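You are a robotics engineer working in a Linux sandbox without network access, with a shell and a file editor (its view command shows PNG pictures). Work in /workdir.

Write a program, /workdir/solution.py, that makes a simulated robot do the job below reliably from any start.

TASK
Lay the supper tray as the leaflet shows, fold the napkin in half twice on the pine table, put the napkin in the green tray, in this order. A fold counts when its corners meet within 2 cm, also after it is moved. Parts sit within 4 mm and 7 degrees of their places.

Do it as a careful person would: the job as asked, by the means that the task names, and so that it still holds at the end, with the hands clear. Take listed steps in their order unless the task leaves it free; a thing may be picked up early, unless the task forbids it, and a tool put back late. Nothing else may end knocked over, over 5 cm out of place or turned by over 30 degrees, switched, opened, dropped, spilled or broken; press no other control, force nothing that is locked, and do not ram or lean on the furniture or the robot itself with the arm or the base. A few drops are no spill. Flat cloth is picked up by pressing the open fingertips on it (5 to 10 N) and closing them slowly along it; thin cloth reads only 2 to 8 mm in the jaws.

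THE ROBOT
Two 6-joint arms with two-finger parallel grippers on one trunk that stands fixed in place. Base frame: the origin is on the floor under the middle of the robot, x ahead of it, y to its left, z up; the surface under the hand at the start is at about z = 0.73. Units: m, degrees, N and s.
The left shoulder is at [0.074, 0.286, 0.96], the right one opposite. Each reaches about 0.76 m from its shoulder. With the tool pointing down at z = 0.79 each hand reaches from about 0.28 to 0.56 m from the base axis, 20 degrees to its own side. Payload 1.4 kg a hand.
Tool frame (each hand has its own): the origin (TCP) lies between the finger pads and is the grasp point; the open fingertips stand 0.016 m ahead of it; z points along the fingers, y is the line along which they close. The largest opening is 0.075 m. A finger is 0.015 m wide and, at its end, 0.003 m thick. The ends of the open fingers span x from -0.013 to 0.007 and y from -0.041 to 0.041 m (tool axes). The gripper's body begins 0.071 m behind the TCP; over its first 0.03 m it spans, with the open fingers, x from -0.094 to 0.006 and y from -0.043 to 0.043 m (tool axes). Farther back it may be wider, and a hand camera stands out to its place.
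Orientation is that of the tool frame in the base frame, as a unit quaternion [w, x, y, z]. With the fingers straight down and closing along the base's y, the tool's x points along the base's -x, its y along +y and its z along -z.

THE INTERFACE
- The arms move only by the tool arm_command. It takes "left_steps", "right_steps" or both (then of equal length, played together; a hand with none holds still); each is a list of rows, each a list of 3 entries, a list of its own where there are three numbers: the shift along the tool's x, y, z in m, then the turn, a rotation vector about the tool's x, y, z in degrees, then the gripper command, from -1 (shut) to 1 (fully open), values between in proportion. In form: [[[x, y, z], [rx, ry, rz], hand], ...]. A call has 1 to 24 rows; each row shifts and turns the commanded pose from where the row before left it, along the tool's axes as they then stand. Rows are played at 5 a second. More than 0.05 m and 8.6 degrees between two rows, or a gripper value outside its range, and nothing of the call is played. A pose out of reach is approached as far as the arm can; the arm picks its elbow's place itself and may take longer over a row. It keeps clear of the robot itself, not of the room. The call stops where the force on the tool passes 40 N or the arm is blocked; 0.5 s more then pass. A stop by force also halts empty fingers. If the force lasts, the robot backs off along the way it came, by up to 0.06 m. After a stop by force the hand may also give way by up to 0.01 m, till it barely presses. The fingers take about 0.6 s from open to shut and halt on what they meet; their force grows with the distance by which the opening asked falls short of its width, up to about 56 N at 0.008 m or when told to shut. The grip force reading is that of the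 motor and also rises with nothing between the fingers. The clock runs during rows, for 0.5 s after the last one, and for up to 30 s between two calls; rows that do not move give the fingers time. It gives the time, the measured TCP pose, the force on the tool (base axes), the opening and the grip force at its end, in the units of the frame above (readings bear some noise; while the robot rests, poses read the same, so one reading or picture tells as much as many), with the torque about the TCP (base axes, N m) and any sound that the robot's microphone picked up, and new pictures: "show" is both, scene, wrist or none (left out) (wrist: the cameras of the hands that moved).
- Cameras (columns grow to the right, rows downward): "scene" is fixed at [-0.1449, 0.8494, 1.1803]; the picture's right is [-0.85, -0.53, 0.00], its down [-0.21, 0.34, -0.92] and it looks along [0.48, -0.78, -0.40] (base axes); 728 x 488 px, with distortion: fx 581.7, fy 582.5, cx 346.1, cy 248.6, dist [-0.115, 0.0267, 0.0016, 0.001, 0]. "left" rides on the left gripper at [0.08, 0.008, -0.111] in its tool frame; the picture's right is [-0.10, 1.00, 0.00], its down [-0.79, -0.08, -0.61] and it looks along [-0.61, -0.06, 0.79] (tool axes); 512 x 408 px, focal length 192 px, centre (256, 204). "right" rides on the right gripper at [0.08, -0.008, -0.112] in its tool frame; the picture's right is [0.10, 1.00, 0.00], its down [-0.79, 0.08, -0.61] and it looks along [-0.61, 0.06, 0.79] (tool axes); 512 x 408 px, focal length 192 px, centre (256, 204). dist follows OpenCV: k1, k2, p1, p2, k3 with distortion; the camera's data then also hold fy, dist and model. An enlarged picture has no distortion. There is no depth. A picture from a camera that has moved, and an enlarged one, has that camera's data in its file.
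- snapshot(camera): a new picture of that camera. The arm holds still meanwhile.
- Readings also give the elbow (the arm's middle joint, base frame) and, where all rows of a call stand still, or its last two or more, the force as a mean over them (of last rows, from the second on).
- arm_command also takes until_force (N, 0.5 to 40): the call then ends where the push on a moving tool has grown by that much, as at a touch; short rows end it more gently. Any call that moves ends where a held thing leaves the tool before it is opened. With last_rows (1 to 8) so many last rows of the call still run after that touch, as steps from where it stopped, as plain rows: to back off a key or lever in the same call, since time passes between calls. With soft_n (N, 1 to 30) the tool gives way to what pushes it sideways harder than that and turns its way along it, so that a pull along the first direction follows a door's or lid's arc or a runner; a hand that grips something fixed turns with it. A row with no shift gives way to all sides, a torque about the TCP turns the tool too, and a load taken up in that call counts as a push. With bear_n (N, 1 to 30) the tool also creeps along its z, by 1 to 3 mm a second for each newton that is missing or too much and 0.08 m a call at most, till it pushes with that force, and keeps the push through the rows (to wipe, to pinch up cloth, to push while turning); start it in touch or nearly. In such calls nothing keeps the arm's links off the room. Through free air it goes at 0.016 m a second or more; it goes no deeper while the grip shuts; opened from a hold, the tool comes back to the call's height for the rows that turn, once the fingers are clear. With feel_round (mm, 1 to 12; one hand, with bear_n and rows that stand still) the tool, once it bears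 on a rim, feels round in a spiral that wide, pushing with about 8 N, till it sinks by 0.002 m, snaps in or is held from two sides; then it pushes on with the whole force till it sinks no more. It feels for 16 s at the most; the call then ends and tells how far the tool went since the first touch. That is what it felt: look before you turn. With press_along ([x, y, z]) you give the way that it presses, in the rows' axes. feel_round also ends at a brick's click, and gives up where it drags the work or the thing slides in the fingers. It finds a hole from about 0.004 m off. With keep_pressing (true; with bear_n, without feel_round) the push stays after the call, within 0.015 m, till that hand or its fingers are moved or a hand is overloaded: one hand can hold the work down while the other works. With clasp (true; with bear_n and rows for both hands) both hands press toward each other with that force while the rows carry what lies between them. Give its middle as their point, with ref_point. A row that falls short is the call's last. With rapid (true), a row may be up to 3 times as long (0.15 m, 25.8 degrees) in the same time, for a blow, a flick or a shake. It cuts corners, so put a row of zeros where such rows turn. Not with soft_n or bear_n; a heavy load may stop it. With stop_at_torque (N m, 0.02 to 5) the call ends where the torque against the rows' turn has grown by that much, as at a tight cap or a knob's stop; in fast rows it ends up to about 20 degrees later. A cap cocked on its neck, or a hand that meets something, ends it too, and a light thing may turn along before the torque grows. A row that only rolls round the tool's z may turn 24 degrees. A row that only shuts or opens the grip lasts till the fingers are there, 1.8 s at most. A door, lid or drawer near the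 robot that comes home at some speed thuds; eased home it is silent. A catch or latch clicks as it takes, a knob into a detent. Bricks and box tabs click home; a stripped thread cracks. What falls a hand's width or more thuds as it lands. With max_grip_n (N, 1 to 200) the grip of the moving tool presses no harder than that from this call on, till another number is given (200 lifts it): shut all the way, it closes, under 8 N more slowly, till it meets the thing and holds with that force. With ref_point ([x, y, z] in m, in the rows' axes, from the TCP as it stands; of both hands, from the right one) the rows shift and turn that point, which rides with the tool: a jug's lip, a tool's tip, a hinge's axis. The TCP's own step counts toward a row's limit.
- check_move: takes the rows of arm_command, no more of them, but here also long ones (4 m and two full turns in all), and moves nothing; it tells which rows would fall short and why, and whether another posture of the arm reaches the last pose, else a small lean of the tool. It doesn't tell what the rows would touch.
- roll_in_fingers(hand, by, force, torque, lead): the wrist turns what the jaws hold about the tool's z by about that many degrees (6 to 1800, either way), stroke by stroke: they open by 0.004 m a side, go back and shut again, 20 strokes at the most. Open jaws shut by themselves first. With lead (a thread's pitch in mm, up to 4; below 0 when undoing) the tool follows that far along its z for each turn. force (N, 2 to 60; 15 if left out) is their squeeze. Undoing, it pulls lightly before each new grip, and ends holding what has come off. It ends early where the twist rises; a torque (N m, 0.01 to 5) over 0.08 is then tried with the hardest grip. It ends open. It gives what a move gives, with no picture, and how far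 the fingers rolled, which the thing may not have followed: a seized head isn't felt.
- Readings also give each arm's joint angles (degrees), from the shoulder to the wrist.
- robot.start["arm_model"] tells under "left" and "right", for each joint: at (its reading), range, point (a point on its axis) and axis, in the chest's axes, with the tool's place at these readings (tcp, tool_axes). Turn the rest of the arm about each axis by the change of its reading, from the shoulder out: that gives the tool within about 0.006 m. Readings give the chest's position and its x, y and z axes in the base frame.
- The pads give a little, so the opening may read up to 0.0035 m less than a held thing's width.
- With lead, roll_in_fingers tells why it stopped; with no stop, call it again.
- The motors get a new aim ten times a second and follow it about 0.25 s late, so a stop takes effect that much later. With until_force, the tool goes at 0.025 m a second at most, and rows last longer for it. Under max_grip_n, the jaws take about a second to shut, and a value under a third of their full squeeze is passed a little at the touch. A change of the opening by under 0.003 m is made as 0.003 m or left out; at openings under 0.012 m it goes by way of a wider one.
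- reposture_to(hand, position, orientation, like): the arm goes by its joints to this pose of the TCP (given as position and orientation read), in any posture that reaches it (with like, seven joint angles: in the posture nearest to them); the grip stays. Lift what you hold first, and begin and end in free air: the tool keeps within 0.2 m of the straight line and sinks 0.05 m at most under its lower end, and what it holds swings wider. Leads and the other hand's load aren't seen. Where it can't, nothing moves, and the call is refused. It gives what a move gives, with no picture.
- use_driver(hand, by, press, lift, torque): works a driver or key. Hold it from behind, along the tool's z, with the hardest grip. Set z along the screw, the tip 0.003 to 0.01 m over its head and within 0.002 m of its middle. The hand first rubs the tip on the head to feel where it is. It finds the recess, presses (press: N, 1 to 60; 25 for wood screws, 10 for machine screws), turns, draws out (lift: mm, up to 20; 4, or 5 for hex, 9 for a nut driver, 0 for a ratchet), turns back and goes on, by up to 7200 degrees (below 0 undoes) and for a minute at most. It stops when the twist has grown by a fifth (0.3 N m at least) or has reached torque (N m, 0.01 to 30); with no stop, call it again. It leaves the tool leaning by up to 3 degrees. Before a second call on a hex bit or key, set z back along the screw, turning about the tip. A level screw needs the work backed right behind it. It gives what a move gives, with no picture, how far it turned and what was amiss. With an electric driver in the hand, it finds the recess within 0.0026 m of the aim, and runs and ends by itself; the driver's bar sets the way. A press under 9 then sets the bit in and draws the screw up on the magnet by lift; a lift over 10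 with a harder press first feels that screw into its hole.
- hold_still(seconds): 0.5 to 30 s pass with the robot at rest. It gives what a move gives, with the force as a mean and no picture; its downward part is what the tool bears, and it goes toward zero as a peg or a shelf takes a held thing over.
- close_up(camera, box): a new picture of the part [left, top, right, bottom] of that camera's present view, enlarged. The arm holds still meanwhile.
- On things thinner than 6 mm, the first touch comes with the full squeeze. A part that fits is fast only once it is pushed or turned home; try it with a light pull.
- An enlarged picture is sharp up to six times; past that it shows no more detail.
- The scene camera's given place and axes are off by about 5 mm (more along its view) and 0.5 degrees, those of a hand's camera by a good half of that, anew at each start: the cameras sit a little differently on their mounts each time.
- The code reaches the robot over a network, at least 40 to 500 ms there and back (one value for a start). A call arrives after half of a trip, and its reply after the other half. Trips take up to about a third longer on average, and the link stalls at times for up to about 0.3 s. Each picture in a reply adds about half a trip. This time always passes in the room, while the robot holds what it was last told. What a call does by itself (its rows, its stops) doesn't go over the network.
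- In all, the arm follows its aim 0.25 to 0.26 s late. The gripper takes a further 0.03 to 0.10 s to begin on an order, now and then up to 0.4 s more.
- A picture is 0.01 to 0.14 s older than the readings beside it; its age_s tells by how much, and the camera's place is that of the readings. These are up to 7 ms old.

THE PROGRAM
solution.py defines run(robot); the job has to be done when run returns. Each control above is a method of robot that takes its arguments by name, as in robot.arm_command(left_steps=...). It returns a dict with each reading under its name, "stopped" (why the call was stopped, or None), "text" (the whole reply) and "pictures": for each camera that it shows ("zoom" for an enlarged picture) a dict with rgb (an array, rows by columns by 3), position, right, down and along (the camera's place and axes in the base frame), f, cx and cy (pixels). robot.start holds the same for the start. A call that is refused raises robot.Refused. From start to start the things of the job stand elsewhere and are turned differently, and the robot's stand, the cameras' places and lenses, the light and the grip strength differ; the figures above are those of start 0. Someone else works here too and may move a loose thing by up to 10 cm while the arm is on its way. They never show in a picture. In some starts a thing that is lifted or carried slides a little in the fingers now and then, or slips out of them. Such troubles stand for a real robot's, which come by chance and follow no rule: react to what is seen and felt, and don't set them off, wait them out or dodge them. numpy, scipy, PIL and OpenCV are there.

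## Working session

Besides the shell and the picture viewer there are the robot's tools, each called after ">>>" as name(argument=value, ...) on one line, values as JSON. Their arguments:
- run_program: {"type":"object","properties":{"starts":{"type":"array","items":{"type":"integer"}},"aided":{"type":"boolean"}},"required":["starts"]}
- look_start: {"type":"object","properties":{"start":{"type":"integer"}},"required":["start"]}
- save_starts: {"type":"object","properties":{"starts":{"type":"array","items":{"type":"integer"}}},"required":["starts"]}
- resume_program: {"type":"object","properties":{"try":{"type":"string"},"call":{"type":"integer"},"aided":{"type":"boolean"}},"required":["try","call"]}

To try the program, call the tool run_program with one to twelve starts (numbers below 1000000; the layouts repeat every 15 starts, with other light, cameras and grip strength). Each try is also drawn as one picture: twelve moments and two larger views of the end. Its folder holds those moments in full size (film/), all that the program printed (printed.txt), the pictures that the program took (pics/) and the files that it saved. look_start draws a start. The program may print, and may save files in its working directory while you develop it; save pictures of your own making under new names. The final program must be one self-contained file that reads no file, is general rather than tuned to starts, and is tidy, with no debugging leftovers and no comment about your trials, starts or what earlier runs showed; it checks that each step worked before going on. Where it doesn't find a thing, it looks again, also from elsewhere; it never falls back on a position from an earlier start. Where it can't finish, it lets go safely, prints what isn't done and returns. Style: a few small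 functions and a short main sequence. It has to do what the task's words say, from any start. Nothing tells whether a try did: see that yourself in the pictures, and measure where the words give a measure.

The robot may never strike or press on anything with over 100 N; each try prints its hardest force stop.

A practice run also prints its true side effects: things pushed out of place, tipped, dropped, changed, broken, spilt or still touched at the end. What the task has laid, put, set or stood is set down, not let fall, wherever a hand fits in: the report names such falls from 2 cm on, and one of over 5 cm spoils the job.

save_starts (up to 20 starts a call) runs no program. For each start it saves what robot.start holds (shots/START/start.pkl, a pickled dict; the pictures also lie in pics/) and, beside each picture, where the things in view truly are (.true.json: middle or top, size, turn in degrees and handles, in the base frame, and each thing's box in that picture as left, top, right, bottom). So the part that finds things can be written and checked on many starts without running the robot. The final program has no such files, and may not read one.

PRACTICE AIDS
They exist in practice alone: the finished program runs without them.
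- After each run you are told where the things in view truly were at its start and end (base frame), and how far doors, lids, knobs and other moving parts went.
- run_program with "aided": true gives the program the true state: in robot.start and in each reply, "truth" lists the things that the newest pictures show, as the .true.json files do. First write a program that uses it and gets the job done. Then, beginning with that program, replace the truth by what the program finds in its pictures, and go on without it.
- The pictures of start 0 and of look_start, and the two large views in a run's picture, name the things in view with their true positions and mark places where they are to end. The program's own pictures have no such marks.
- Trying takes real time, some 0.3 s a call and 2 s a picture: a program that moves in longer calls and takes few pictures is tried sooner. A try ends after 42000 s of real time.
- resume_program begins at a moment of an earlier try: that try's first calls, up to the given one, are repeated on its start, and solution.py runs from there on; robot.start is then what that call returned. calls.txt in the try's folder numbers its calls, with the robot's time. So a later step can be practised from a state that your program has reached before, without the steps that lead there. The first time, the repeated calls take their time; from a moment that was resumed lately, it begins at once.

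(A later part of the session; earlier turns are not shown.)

View /workdir/dev/m1.jpg

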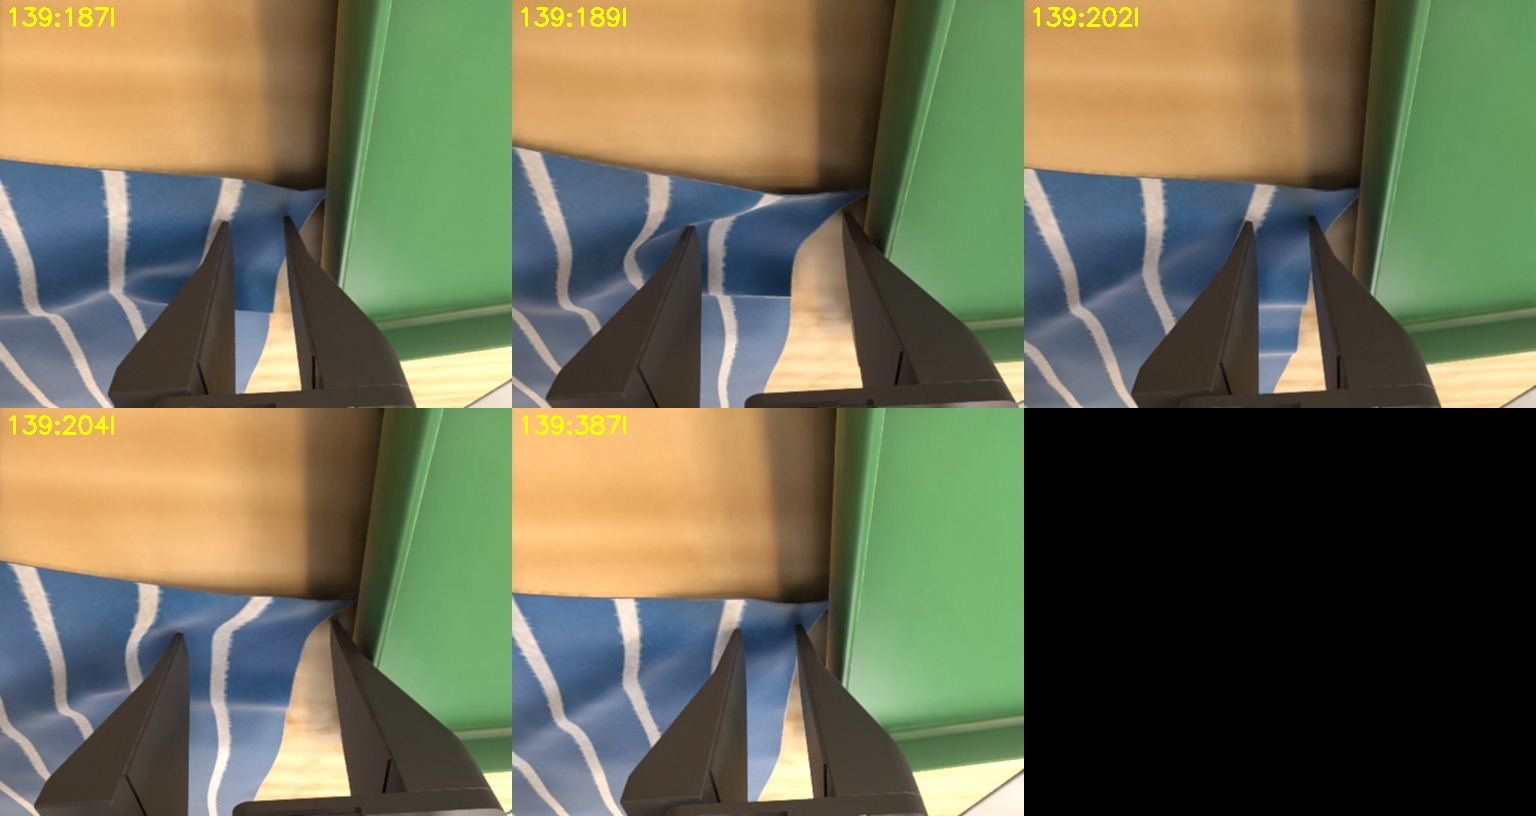

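```bash
cd /workdir && wc -l src/*.py && cat dev/build.py
```

```text
  189 src/a_base.py
  143 src/b_models.py
  290 src/c_seeing.py
   98 src/d_moving.py
  107 src/e_survey.py
  184 src/f_finding.py
  158 src/g_laying.py
  104 src/h_touch.py
  139 src/i_napkin.py
  237 src/j_folding.py
   57 src/k_main.py
 1706 total
"""build.py final | build.py a.py+b.py+.. [RUN:CALL ...] -> solution.py ; RUN:CALL embeds the state after that call (resume(r) restores it)"""
import sys,glob,pickle,zlib,base64,numpy as np
src=''.join(open(f).read() for f in sorted(glob.glob('/workdir/src/*.py')))
a=sys.argv[1:]
if a==['final']: out=''.join(l for l in src.splitlines(True) if not l.rstrip().endswith('# DEV')).rstrip()+'\n'
else:
    out=src+open('/workdir/dev/head.py').read(); B={}
    for x in a[1:]:
        run,call=x.split(':'); log=pickle.load(open('/workdir/runs/%s/log.pkl'%run.replace('_','_start'),'rb')); call=int(call)
        s={k:v for k,v in log[0][2].items() if k not in('truth','text')}
        s['pictures']={c:{**p,'rgb':np.zeros_like(p['rgb'])} for c,p in s['pictures'].items()}
        T={}
        for e in log[:call+1]:
            for t in e[2].get('truth') or []: T[t['name']]=t
        r=[e[2] for e in log[:call+1] if 'left_position' in e[2]][-1]
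        B[int(run.split('_')[1])]=(list(r['left_position'])+list(r['right_position']),base64.b64encode(zlib.compress(pickle.dumps((s,log[call+1][3],T)))).decode())
    out+='\nBLOBS=%r\n'%B
    if a: out+=''.join(open('/workdir/dev/'+f).read() for f in a[0].split('+'))
compile(out,'solution.py','exec'); open('/workdir/solution.py','w').write(out); print(len(out.splitlines()),'lines')
```

```bash
cd /workdir && cat src/a_base.py src/d_moving.py
```

```text
"""Lay the supper tray, fold the napkin twice and put it in the green tray.

The arms' readings are several degrees off, so each picture of a known thing
also refines a model of each arm's errors. All poses are 4 x 4 matrices in the
base frame, and are true poses unless they are called readings.
"""
import functools
import itertools
from collections import namedtuple

import cv2
import numpy as np
from scipy import ndimage, signal
from scipy.spatial.transform import Rotation

TABLE = 0.73
HANDS = ("left", "right")
WIDE = 0.075    # largest opening of the jaws
TIP = 0.016     # how far the fingertips stand ahead of the TCP
STRETCHED = np.radians(25)    # with less bend in its elbow an arm no longer follows well
AHEAD, LEFT, UP = np.eye(3)


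class Failed(Exception):
    """A step of the job could not be done."""


# ---------------------------------------------------------------- geometry

def unit(v):
    return v / np.maximum(np.linalg.norm(v, axis=-1, keepdims=True), 1e-12)


def turn(rotvec):
    return cv2.Rodrigues(np.array(rotvec, float))[0]


def turn_of(rotation):
    return Rotation.from_matrix(rotation).as_rotvec()


def pose(position=(0, 0, 0), rotation=np.eye(3)):
    result = np.eye(4)
    result[:3, :3], result[:3, 3] = rotation, position
    return result


def flat_pose(x, y, z=TABLE, yaw=0.0):
    return pose((x, y, z), turn(UP * np.radians(yaw)))


def yaw_of(direction):
    return np.degrees(np.arctan2(direction[1], direction[0]))


def level(frame):
    return flat_pose(*frame[:3, 3], yaw_of(frame[:3, 0]))


def lean_of(frame):
    return np.degrees(np.arccos(np.clip(frame[2, 2], -1, 1)))


def apply(frame, points):
    return np.asarray(points) @ frame[:3, :3].T + frame[:3, 3]


def shifted(frame, by):
    return pose(frame[:3, 3] + by, frame[:3, :3])


def difference(a, b):
    """The shift and the turn, in base axes, that lead from pose a to pose b."""
    return np.r_[b[:3, 3] - a[:3, 3], turn_of(b[:3, :3] @ a[:3, :3].T)]


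def advanced(frame, by):
    return pose(frame[:3, 3] + by[:3], turn(by[3:]) @ frame[:3, :3])


def pointing(yaw, tilt=0.0, roll=0.0):
    """Tool axes with the fingers leaning from straight down: by tilt toward yaw, by roll to the left of it."""
    return Rotation.from_euler("ZXY", [yaw, roll, 180 - tilt], degrees=True).as_matrix()


def tips_at(point, rotation):
    return pose(point - TIP * rotation[:, 2], rotation)


def finger_at(point, rotation, side, opening):
    """The tool's pose when the tip of the finger on that side is at the point."""
    return tips_at(point - rotation[:, 1] * np.sign(rotation[:, 1] @ side) * opening / 2, rotation)


def leaned(rotation, toward, degrees):
    return turn(np.cross(toward, UP) * np.radians(degrees)) @ rotation


def circle(radius, count=48):
    angles = np.linspace(0, 2 * np.pi, count, endpoint=False)
    return radius * np.c_[np.cos(angles), np.sin(angles), np.zeros(count)]


class Chain:
    """Kinematics of one arm; joint angles are in radians."""

    def __init__(self, model, chest):
        self.used = [j for j, axis in enumerate(model["axis"]) if any(axis)]
        self.axes = unit(np.array(model["axis"])[self.used])
        self.points = np.array(model["point"])[self.used] + chest
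        self.home = np.radians(model["at"])[self.used]
        self.limits = np.radians(model["range"])[self.used]
        self.tool = pose(model["tcp"] + chest, turn(turn_of(np.transpose(model["tool_axes"]))))

    def forward(self, joints):
        """The tool's pose and its Jacobian."""
        frame, axes, points = np.eye(4), [], []
        for axis, point, angle in zip(self.axes, self.points, joints - self.home):
            axes.append(frame[:3, :3] @ axis)
            points.append(apply(frame, point))
            rotation = turn(axis * angle)
            frame = frame @ pose(point - rotation @ point, rotation)
        frame = frame @ self.tool
        return frame, np.c_[np.cross(axes, frame[:3, 3] - points), axes].T

    def inverse(self, target, joints):
        """Joint angles that come nearest to the target, and the distance left over."""
        for _ in range(25):
            frame, jacobian = self.forward(joints)
            error = difference(frame, target)
            if np.abs(error).max() < 2e-5:
                break
            step = jacobian.T @ np.linalg.solve(jacobian @ jacobian.T + 1e-5 * np.eye(6), error)
            joints = joints + step * min(1.0, 0.5 / np.abs(step).max())
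            joints[2] = max(joints[2], STRETCHED - 0.15)
        return joints, np.linalg.norm(error)


class Estimate:
    """A Kalman filter over named groups of unknowns."""

    def __init__(self):
        self.mean, self.cov, self.slots = np.zeros(0), np.zeros((0, 0)), {}

    def reset(self, name, mean, sigma):
        if name not in self.slots:
            self.slots[name] = len(self.mean) + np.arange(len(sigma))
            self.mean = np.pad(self.mean, (0, len(sigma)))
            self.cov = np.pad(self.cov, (0, len(sigma)))
        self.fade(name, 0.0, sigma)
        self.mean[self.slots[name]] = mean

    def fade(self, name, kept, sigma):
        """Keep only a share of a group, and add new uncertainty to it."""
        slot = self.slots[name]
        self.mean[slot] *= kept
        self.cov[slot] *= kept
        self.cov[:, slot] *= kept
        self.cov[slot, slot] += np.square(sigma)

    def get(self, name, mean=None):
        return (self.mean if mean is None else mean)[self.slots[name]]

    def put(self, name, frame, sigma):
        self.reset(name, np.r_[frame[:3, 3], turn_of(frame[:3, :3])], sigma)

    def where(self, name, mean=None):
        values = self.get(name, mean)
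        return pose(values[:3], turn(values[3:]))

    def solve(self, residuals, names, mean, outlier):
        """A robust Gauss-Newton step from mean; the result is not yet taken over."""
        errors = residuals(mean)
        jacobian = np.zeros((len(errors), len(mean)))
        for i in np.concatenate([self.slots[name] for name in names]):
            nudged = mean.copy()
            nudged[i] += 1e-6
            jacobian[:, i] = (residuals(nudged) - errors) / 1e-6
        prior, step = np.linalg.inv(self.cov), np.zeros(len(mean))
        for scale in outlier * np.array([4, 2, 1, 1, 1]):
            weighted = jacobian.T / (1 + ((errors + jacobian @ step) / scale) ** 2) ** 2
            cov = np.linalg.inv(prior + weighted @ jacobian)
            step = cov @ (prior @ (self.mean - mean) - weighted @ errors)
        return mean + step, (cov + cov.T) / 2

    def update(self, residuals, names, outlier):
        self.mean, self.cov = self.solve(residuals, names, self.mean, outlier)


# ---------------------------------------------------------------- moving

PLAY = np.radians(0.45)    # how far a joint at rest may lag behind its command


def row(begin, end, opening):
    step = np.linalg.inv(begin) @ end
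    return [step[:3, 3].tolist(), np.degrees(turn_of(step[:3, :3])).tolist(),
            float(np.clip(2 * opening / WIDE - 1, -1, 1))]


def allowed(arm, path, opening):
    """Whether the arm can pass through these poses, with a little to spare toward the robot's body."""
    if min(map(arm.room, path)) < 1:
        return False
    readings = [arm.aim] + [arm.reading_for(shifted(target, (-0.005, 0, 0))) for target in path]
    steps = [row(a, b, opening) for a, b in zip(readings, readings[1:])]
    return "fall short" not in arm.robot.check_move(**{arm.hand + "_steps": steps})["text"]


def play(rows, show="none", **options):
    """Send each arm's rows of (reading, opening); the reply to the last call."""
    count = max(map(len, rows.values()))
    for first in range(0, count, 24):
        steps = {}
        for arm, own in rows.items():
            for reading, arm.asked in own[first:first + 24]:
                reading = arm.drawn_in(reading)
                steps.setdefault(arm.hand + "_steps", []).append(row(arm.aim, reading, arm.asked))
                arm.aim = reading
        reply = arm.robot.arm_command(**steps, show=show if first + 24 >= count else "none", **options)
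        reply["stopped"] = reply["stopped"] or next((key for key in reply if "out of reach" in key), None)
        for arm in rows:
            arm.read(reply)
            jacobian = arm.chain.forward(arm.joints)[1]
            lag = np.clip(np.linalg.pinv(jacobian) @ difference(arm.reading, arm.aim), -PLAY, PLAY)
            if reply["stopped"]:
                arm.aim, arm.load = arm.reading, 0.0
            elif not arm.load:
                arm.aim = advanced(arm.reading, jacobian @ lag)
        if reply["stopped"]:
            break
    return reply


def move(paths, step=0.03, opening=None, **options):
    """Lead each arm through its poses, the arms in step with each other; the opening is for the last leg."""
    rows, stations = {arm: [(arm.aim, None)] for arm in paths}, list(zip(*paths.values()))
    for targets in stations:
        if min(arm.room(target) for arm, target in zip(paths, targets)) < 0:
            raise Failed("a pose is out of reach")
        legs = {arm: (rows[arm][-1][0], difference(rows[arm][-1][0], arm.reading_for(target)))
                for arm, target in zip(paths, targets)}
        count = 1 + int(max(max(np.linalg.norm(way[:3]) / step, np.linalg.norm(way[3:]) / 0.14)
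                            for _, way in legs.values()))
        for arm, (begin, way) in legs.items():
            jaws = opening if opening is not None and targets is stations[-1] else arm.asked
            rows[arm] += [(advanced(begin, way * (i + 1) / count), jaws) for i in range(count)]
    settling = 3 if "show" in options else 0    # a picture is older than its readings
    reply = play({arm: own[1:] + settling * own[-1:] for arm, own in rows.items()}, **options)
    if reply["stopped"] and "until_force" not in options:
        raise Failed(f"a move was stopped: {reply['stopped']}")
    return reply


def grip(arms, opening, count=1, **options):
    return play({arm: [(arm.aim, value) for value in np.linspace(arm.asked, opening, count + 1)[1:]]
                 for arm in arms}, **options)


def holding(arm):
    return arm.asked < 0.001 < arm.opening


def steer(targets):
    """A short move, reckoned from where the hands have got to, which makes up for the joints' friction."""
    errors = {arm: difference(arm.tool(), target) for arm, target in targets.items()}
    count = 1 + int(max(np.linalg.norm(error * [1, 1, 1, 0.1, 0.1, 0.1]) for error in errors.values()) / 0.007)
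    reply = play({arm: [(advanced(arm.aim, error * (i + 1) / count), arm.asked) for i in range(count)]
                  for arm, error in errors.items()})
    TRACE("steer", *[np.round(difference(t, a.tool())[:3] * 1e3, 1) for a, t in targets.items()])  # DEV
    if reply["stopped"]:
        raise Failed(f"a move was stopped: {reply['stopped']}")


def glance(arm, around=None):
    """A new picture from this hand: all of its view, or enlarged to just hold the points."""
    if around is None:
        return View(arm, arm.robot.snapshot(camera=arm.hand)["pictures"][arm.hand])
    lens = arm.robot.start["pictures"][arm.hand]
    size = np.array(lens["rgb"].shape[1::-1])
    local = apply(np.linalg.inv(arm.tool() @ arm.camera_in_tool()), around)
    pixels = lens["f"] * local[:, :2] / np.maximum(local[:, 2:], 1e-3) + [lens["cx"], lens["cy"]]
    low = np.clip(pixels.min(axis=0), 0, size - 64)
    box = np.r_[low, np.clip(pixels.max(axis=0), low + 64, size)]
    return View(arm, arm.robot.close_up(camera=arm.hand, box=[int(v) for v in box])["pictures"]["zoom"])
```

```bash
cd /workdir && cat src/h_touch.py src/i_napkin.py
```

```text
# ---------------------------------------------------------------- touching the cloth

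STIFFNESS = np.array([80, 80, 80, 11, 10, 10])    # of the joints, in N m for each radian


def tip(arm):
    return apply(arm.tool(), (0, 0, TIP))


def bearing(arm, target, force):
    """The command under which the fingertips, held up at this pose, press straight down with that force."""
    joints = arm.joints_for(target)[0]
    jacobian = arm.chain.forward(joints + arm.estimate.get(arm.hand)[:6])[1]
    torques = jacobian.T @ np.r_[-force * UP, np.cross(TIP * target[:3, 2], -force * UP)]
    return arm.chain.forward(joints + torques / STIFFNESS)[0]


def stroke(plans, **options):
    """Lead each arm through its rows of (pose, opening, downward force)."""
    if min(arm.room(target) for arm, plan in plans.items() for target, _, _ in plan) < 0:
        raise Failed("a pose is out of reach")
    for arm, plan in plans.items():
        arm.load = max(arm.load, *(force for _, _, force in plan))
    reply = play({arm: [(bearing(arm, target, force), opening) for target, opening, force in plan]
                  for arm, plan in plans.items()}, **options)
    if reply["stopped"]:
        raise Failed(f"a stroke was stopped: {reply['stopped']}")
    for arm, plan in plans.items():
        arm.load = plan[-1][2]
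    return reply


def feel_height(arm, height):
    """Take in that the fingertips rest this high above the table."""
    def residuals(mean):
        return (apply(arm.tool(mean=mean), (0, 0, TIP))[2:] - TABLE - height) / 0.0006
    arm.estimate.update(residuals, [arm.hand, arm.slack], 12)


def ease_of(arm, target, opening):
    """1 where the joints and the hand's body have room to spare at this pose, 0 or less where they have none."""
    hand = hand_points(opening)
    body = apply(target, hand[hand[:, 2] < -0.03])
    gap = min(clearance(arm.estimate, body), box_gaps(arm.estimate, body, BOXES).min(), body[:, 2].min() - TABLE)
    return min(arm.room(target) / 22, gap / 0.01, 1)


def easiest(arm, choices, opening):
    """Of these choices of fingertip points and tool axes, the first that is reached with ease, or else the best."""
    merits = []
    for points, axes in choices:
        merits.append(min(ease_of(arm, tips_at(point, axes), opening) for point in points))
        if merits[-1] == 1:
            break
    TRACE("reaching", arm.hand, int(np.argmax(merits)), round(max(merits), 2))  # DEV
    if max(merits) < 0.1:
        raise Failed("the napkin is out of reach")
    return choices[np.argmax(merits)]


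def reaching(arm, points, choices, opening):
    """Which of these tool axes suit all the points."""
    return easiest(arm, [(points, axes) for axes in choices], opening)[1]


def hover(targets, opening):
    """Bring the hands above these poses; what each sees from there."""
    roomy = all(arm.room(shifted(target, 0.07 * UP)) > 0 for arm, target in targets.items())
    reply = move({arm: [shifted(target, height * UP) for height in [0.07] * roomy + [HOVER]]
                  for arm, target in targets.items()}, opening=opening, show="wrist")
    return {arm: look(arm, reply) for arm in targets}


def press(targets, force):
    """Set the fingertips down at these poses and let them bear on the table."""
    move({arm: [shifted(target, 0.022 * UP)] for arm, target in targets.items()}, step=0.02, max_grip_n=200)
    stages = list(zip((0.012, 0.005, 0, 0, 0, 0), np.array([0, 0, 0, 1, 2, 3]) * force / 3))
    stroke({arm: [(shifted(target, height * UP), arm.asked, load) for height, load in stages]
            for arm, target in targets.items()})
    TRACE("drift", "press", targets)  # DEV


def ease_off(targets, *heights):
    """Take the load off the fingertips, which press at these poses, and raise them."""
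    TRACE("drift", "ease", targets)  # DEV
    stroke({arm: [(target, arm.asked, arm.load / 2)]
            + [(shifted(target, height * UP), arm.asked, 0) for height in (0, *heights)]
            for arm, target in targets.items()})


def shut(arms, height, **options):
    """Shut the jaws on the gathered cloth, with the fingertips clear of the table so that they draw no more in."""
    if max(abs(tip(arm)[2] - TABLE - height) for arm in arms) > 0.0015:
        steer({arm: shifted(arm.tool(), (TABLE + height - tip(arm)[2]) * UP) for arm in arms})
    reply = grip(arms, 0.0, 4, **options)
    TRACE("HELD", [round(a.opening * 1e3, 1) for a in arms], [float(round((tip(a)[2] - TABLE) * 1e3, 1)) for a in arms])  # DEV
    return reply


def check_held(arms):
    if min(arm.opening for arm in arms) < 0.0004:
        raise Failed("the napkin is not in the fingers")


# ---------------------------------------------------------------- spreading the napkin

# The napkin's corners in its own frame: far left, near left, near right, far right.
SQUARE = np.pad(rectangle(1, 1), ((0, 0), (0, 1)))


def cloth_points(masks, frame):
    """The points that the napkin covers, in a frame that lies on it or near it."""
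    blue = ndimage.binary_opening(masks["cloth"])
    patches = ndimage.label(ndimage.binary_dilation(blue, iterations=5))[0]
    nearness = np.exp(-np.sum((GRID[blue] - frame[:2, 3]) ** 2, axis=1) / 0.25 ** 2) * masks["blue"][blue]
    if nearness.sum() < 100:
        raise Failed("the napkin is not in sight")
    weights = np.bincount(patches[blue], nearness)
    blue &= (weights > 0.3 * weights.max())[patches]
    striped = ndimage.binary_dilation(blue, np.ones((1, 9))) & (masks["cloth"] | masks["white"])
    return (GRID[striped] - frame[:2, 3]) @ frame[:2, :2]


def expect_napkin(arms, near):
    arms[0].estimate.reset("napkin", near, [0.1] * 3)


def find_napkin(arms):
    """The napkin's corners, and which of them lie clear of other things."""
    estimate = arms[0].estimate
    near = estimate.get("napkin")
    points = cloth_points(overview(arms), pose(near))
    yaw = (cv2.minAreaRect(np.float32(points))[2] + 45) % 90 - 45
    farthest = (points @ apply(flat_pose(0, 0, 0, yaw), SQUARE)[:, :2].T).argmax(axis=0)
    corners = np.c_[points[farthest] + near[:2], np.full(4, TABLE)] + 0.003 * SQUARE    # blur rounds them off
    clear = box_gaps(estimate, corners + 0.01 * UP, ["green tray", "stand"]) > 0.003
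    TRACE("corners", corners, clear)  # DEV
    return corners, clear


def frame_of(corners, model, weights=(1, 1, 1, 1)):
    """The level frame in which the model's corners come nearest to these."""
    middles = [np.average(points, axis=0, weights=weights) for points in (corners, model)]
    seen, own = ((points - middle) @ (1, 1j, 0) for points, middle in zip((corners, model), middles))
    return flat_pose(*middles[0], np.angle(np.sum(weights * seen * own.conj()), deg=True)) @ pose(-middles[1])


def free_place(estimate, half, gaps, wish, stiffness):
    """The frame near the wish where a rectangle best keeps these gaps, and by how much it beats the wish."""
    def cost(middles, yaw):
        total = (middles - wish[:2, 3]) ** 2 @ stiffness + (0.0009 * yaw) ** 2
        total += 0.2 * np.maximum(middles[:, 0] - 0.56, 0) ** 2
        for name in gaps.keys() & estimate.slots.keys():
            other = estimate.where(name)
            axes = np.c_[flat_pose(0, 0, 0, yaw)[:2, :2], other[:2, :2]]
            apart = np.abs((middles - other[:2, 3]) @ axes) - np.abs(axes.T @ axes) @ np.r_[half, BOXES[name].half]
            total += np.maximum(gaps[name] - apart.max(axis=1), 0) ** 2
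        return np.sqrt(total.min()), *middles[total.argmin()], yaw

    nearby = GRID[np.abs(GRID - wish[:2, 3]).max(axis=2) < 0.15]
    least, x, y, yaw = min(cost(nearby, yaw) for yaw in range(-20, 21))
    return flat_pose(x, y, TABLE, yaw), cost(wish[None, :2, 3], yaw_of(wish[:3, 0]))[0] - least


def pull(ways):
    """Press each hand's fingertips on the cloth and draw it along one of that hand's ways, from begin to end."""
    starts, shifts, force = {}, {}, 5
    for arm, own in ways.items():
        choices = [([begin, end, begin + HOVER * UP, end + HOVER * UP],
                    pointing(yaw_of(end - arm.chain.points[0]) + arm.side * aside, tilt))
                   for begin, end in own for aside in (0, 30) for tilt in (15, 5, 25, 35, 45)]
        (begin, end, *_), axes = easiest(arm, choices, 0.014)
        # The soft joints trail by some millimetres.
        starts[arm], shifts[arm] = tips_at(begin + CLOTH * UP, axes), end - begin + 0.007 * unit(end - begin)
    shares = np.linspace(0, 1, 3 + int(max(map(np.linalg.norm, shifts.values())) / 0.008))[1:]
    hover(starts, 0.014)
    press(starts, force)
    # Going ahead before going aside clears the tray's corner.
    stroke({arm: [(shifted(starts[arm], shift * share ** np.array([0.8, 1.5, 1])), arm.asked, force)
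                  for share in shares] for arm, shift in shifts.items()})
    ease_off({arm: shifted(starts[arm], shift) for arm, shift in shifts.items()}, 0.008, 0.025, HOVER)


def stretch(arms, corners, place, pair):
    """Draw a left and a right corner of the napkin to where they belong when it lies flat in this place."""
    ways = {}
    for arm, i in zip(arms, pair):
        shift = apply(place, SQUARE[i] * NAPKIN / 2) - corners[i]
        spots = [corners[i] - place[:3, :3] @ (SQUARE[i] * (inset, 0.028, 0)) for inset in (0.028, 0.05, 0.075)]
        ways[arm] = [(spot, spot + share * shift) for share in (1, 0.6) for spot in spots]
    pull(ways)


def slide(arms, frame, place):
    """Draw the flat napkin from one place to the other."""
    ahead = (place - frame)[0, 3] > -0.005
    pull({arm: [(apply(frame, (x, y, 0)), apply(place, (x, y, 0)))
                for x in ((0.06, 0.09, 0.03, 0) if ahead else (-0.04, 0)) for y in sides]
          for arm, sides in zip(arms, ((0.09, 0.06), (-0.13,)))})


def free_corner(arm, corner):
    """Free a corner that is caught in the green tray's wall: one finger holds it, the other pushes the tray off."""
    green, force = arm.estimate.where("green tray"), 20
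    axes = green[:3, :3] @ leaned(pointing(0, 15), LEFT, 5)
    openings = np.linspace(0.022, 0.06, 8)
    poses = [finger_at(corner + green[:3, :3] @ (0.012, -0.041, CLOTH), axes, -LEFT, width) for width in openings]
    rows = [(target, width, force) for target, width in zip(poses, openings)]
    hover({arm: poses[0]}, openings[0])
    press({arm: poses[0]}, force)
    TRACE("tips", arm)  # DEV
    stroke({arm: rows})
    TRACE("tips", arm)  # DEV
    stroke({arm: rows[-3:-2]})
    ease_off({arm: poses[-3]}, 0.008, 0.025, HOVER)
    arm.estimate.put("green tray", shifted(green, 0.015 * green[:3, 1]), ON_TABLE)


def spread_napkin(arms, rucked=False):
    """Draw the napkin flat and clear of the other things; its frame."""
    estimate, model = arms[0].estimate, SQUARE * NAPKIN / 2
    gaps = {"green tray": 0.018, "tray": 0.002, "stand": 0.014, "leaflet": 0.012}
    corners = np.zeros((4, 3))
    for pulls in range(9):
        before, (corners, clear) = corners, find_napkin(arms)
        frame = frame_of(corners, model, clear + 0.05)
        place, gain = free_place(estimate, model[0, :2], gaps, frame, (0.002, 0.002))
        caught = (np.linalg.norm(corners - before, axis=1) < 0.006) & (box_gaps(estimate, corners, ["green tray"]) < 0.003)
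        slack, *pair = max((clear[i] * clear[j] * (np.linalg.norm(model[i] - model[j])
                                                   - np.linalg.norm(corners[i] - corners[j])), i, j)
                           for i, j in itertools.product((0, 1), (2, 3)))
        TRACE("NOTE spread", np.round(difference(frame, place)[[0, 1, 5]] * [1e3, 1e3, 57.3]), "gain", round(gain * 1e3), "slack", round(slack * 1e3), pair, "caught" * int(caught.any()))  # DEV
        if caught.any():
            free_corner(arms[0], corners[caught][0])
        elif slack > 0.014 + 0.001 * pulls or (rucked and not pulls):
            stretch(arms, corners, place, pair)
        elif gain > 0.008 + 0.001 * pulls:
            slide(arms, frame, place)
        else:
            break
    return frame
```

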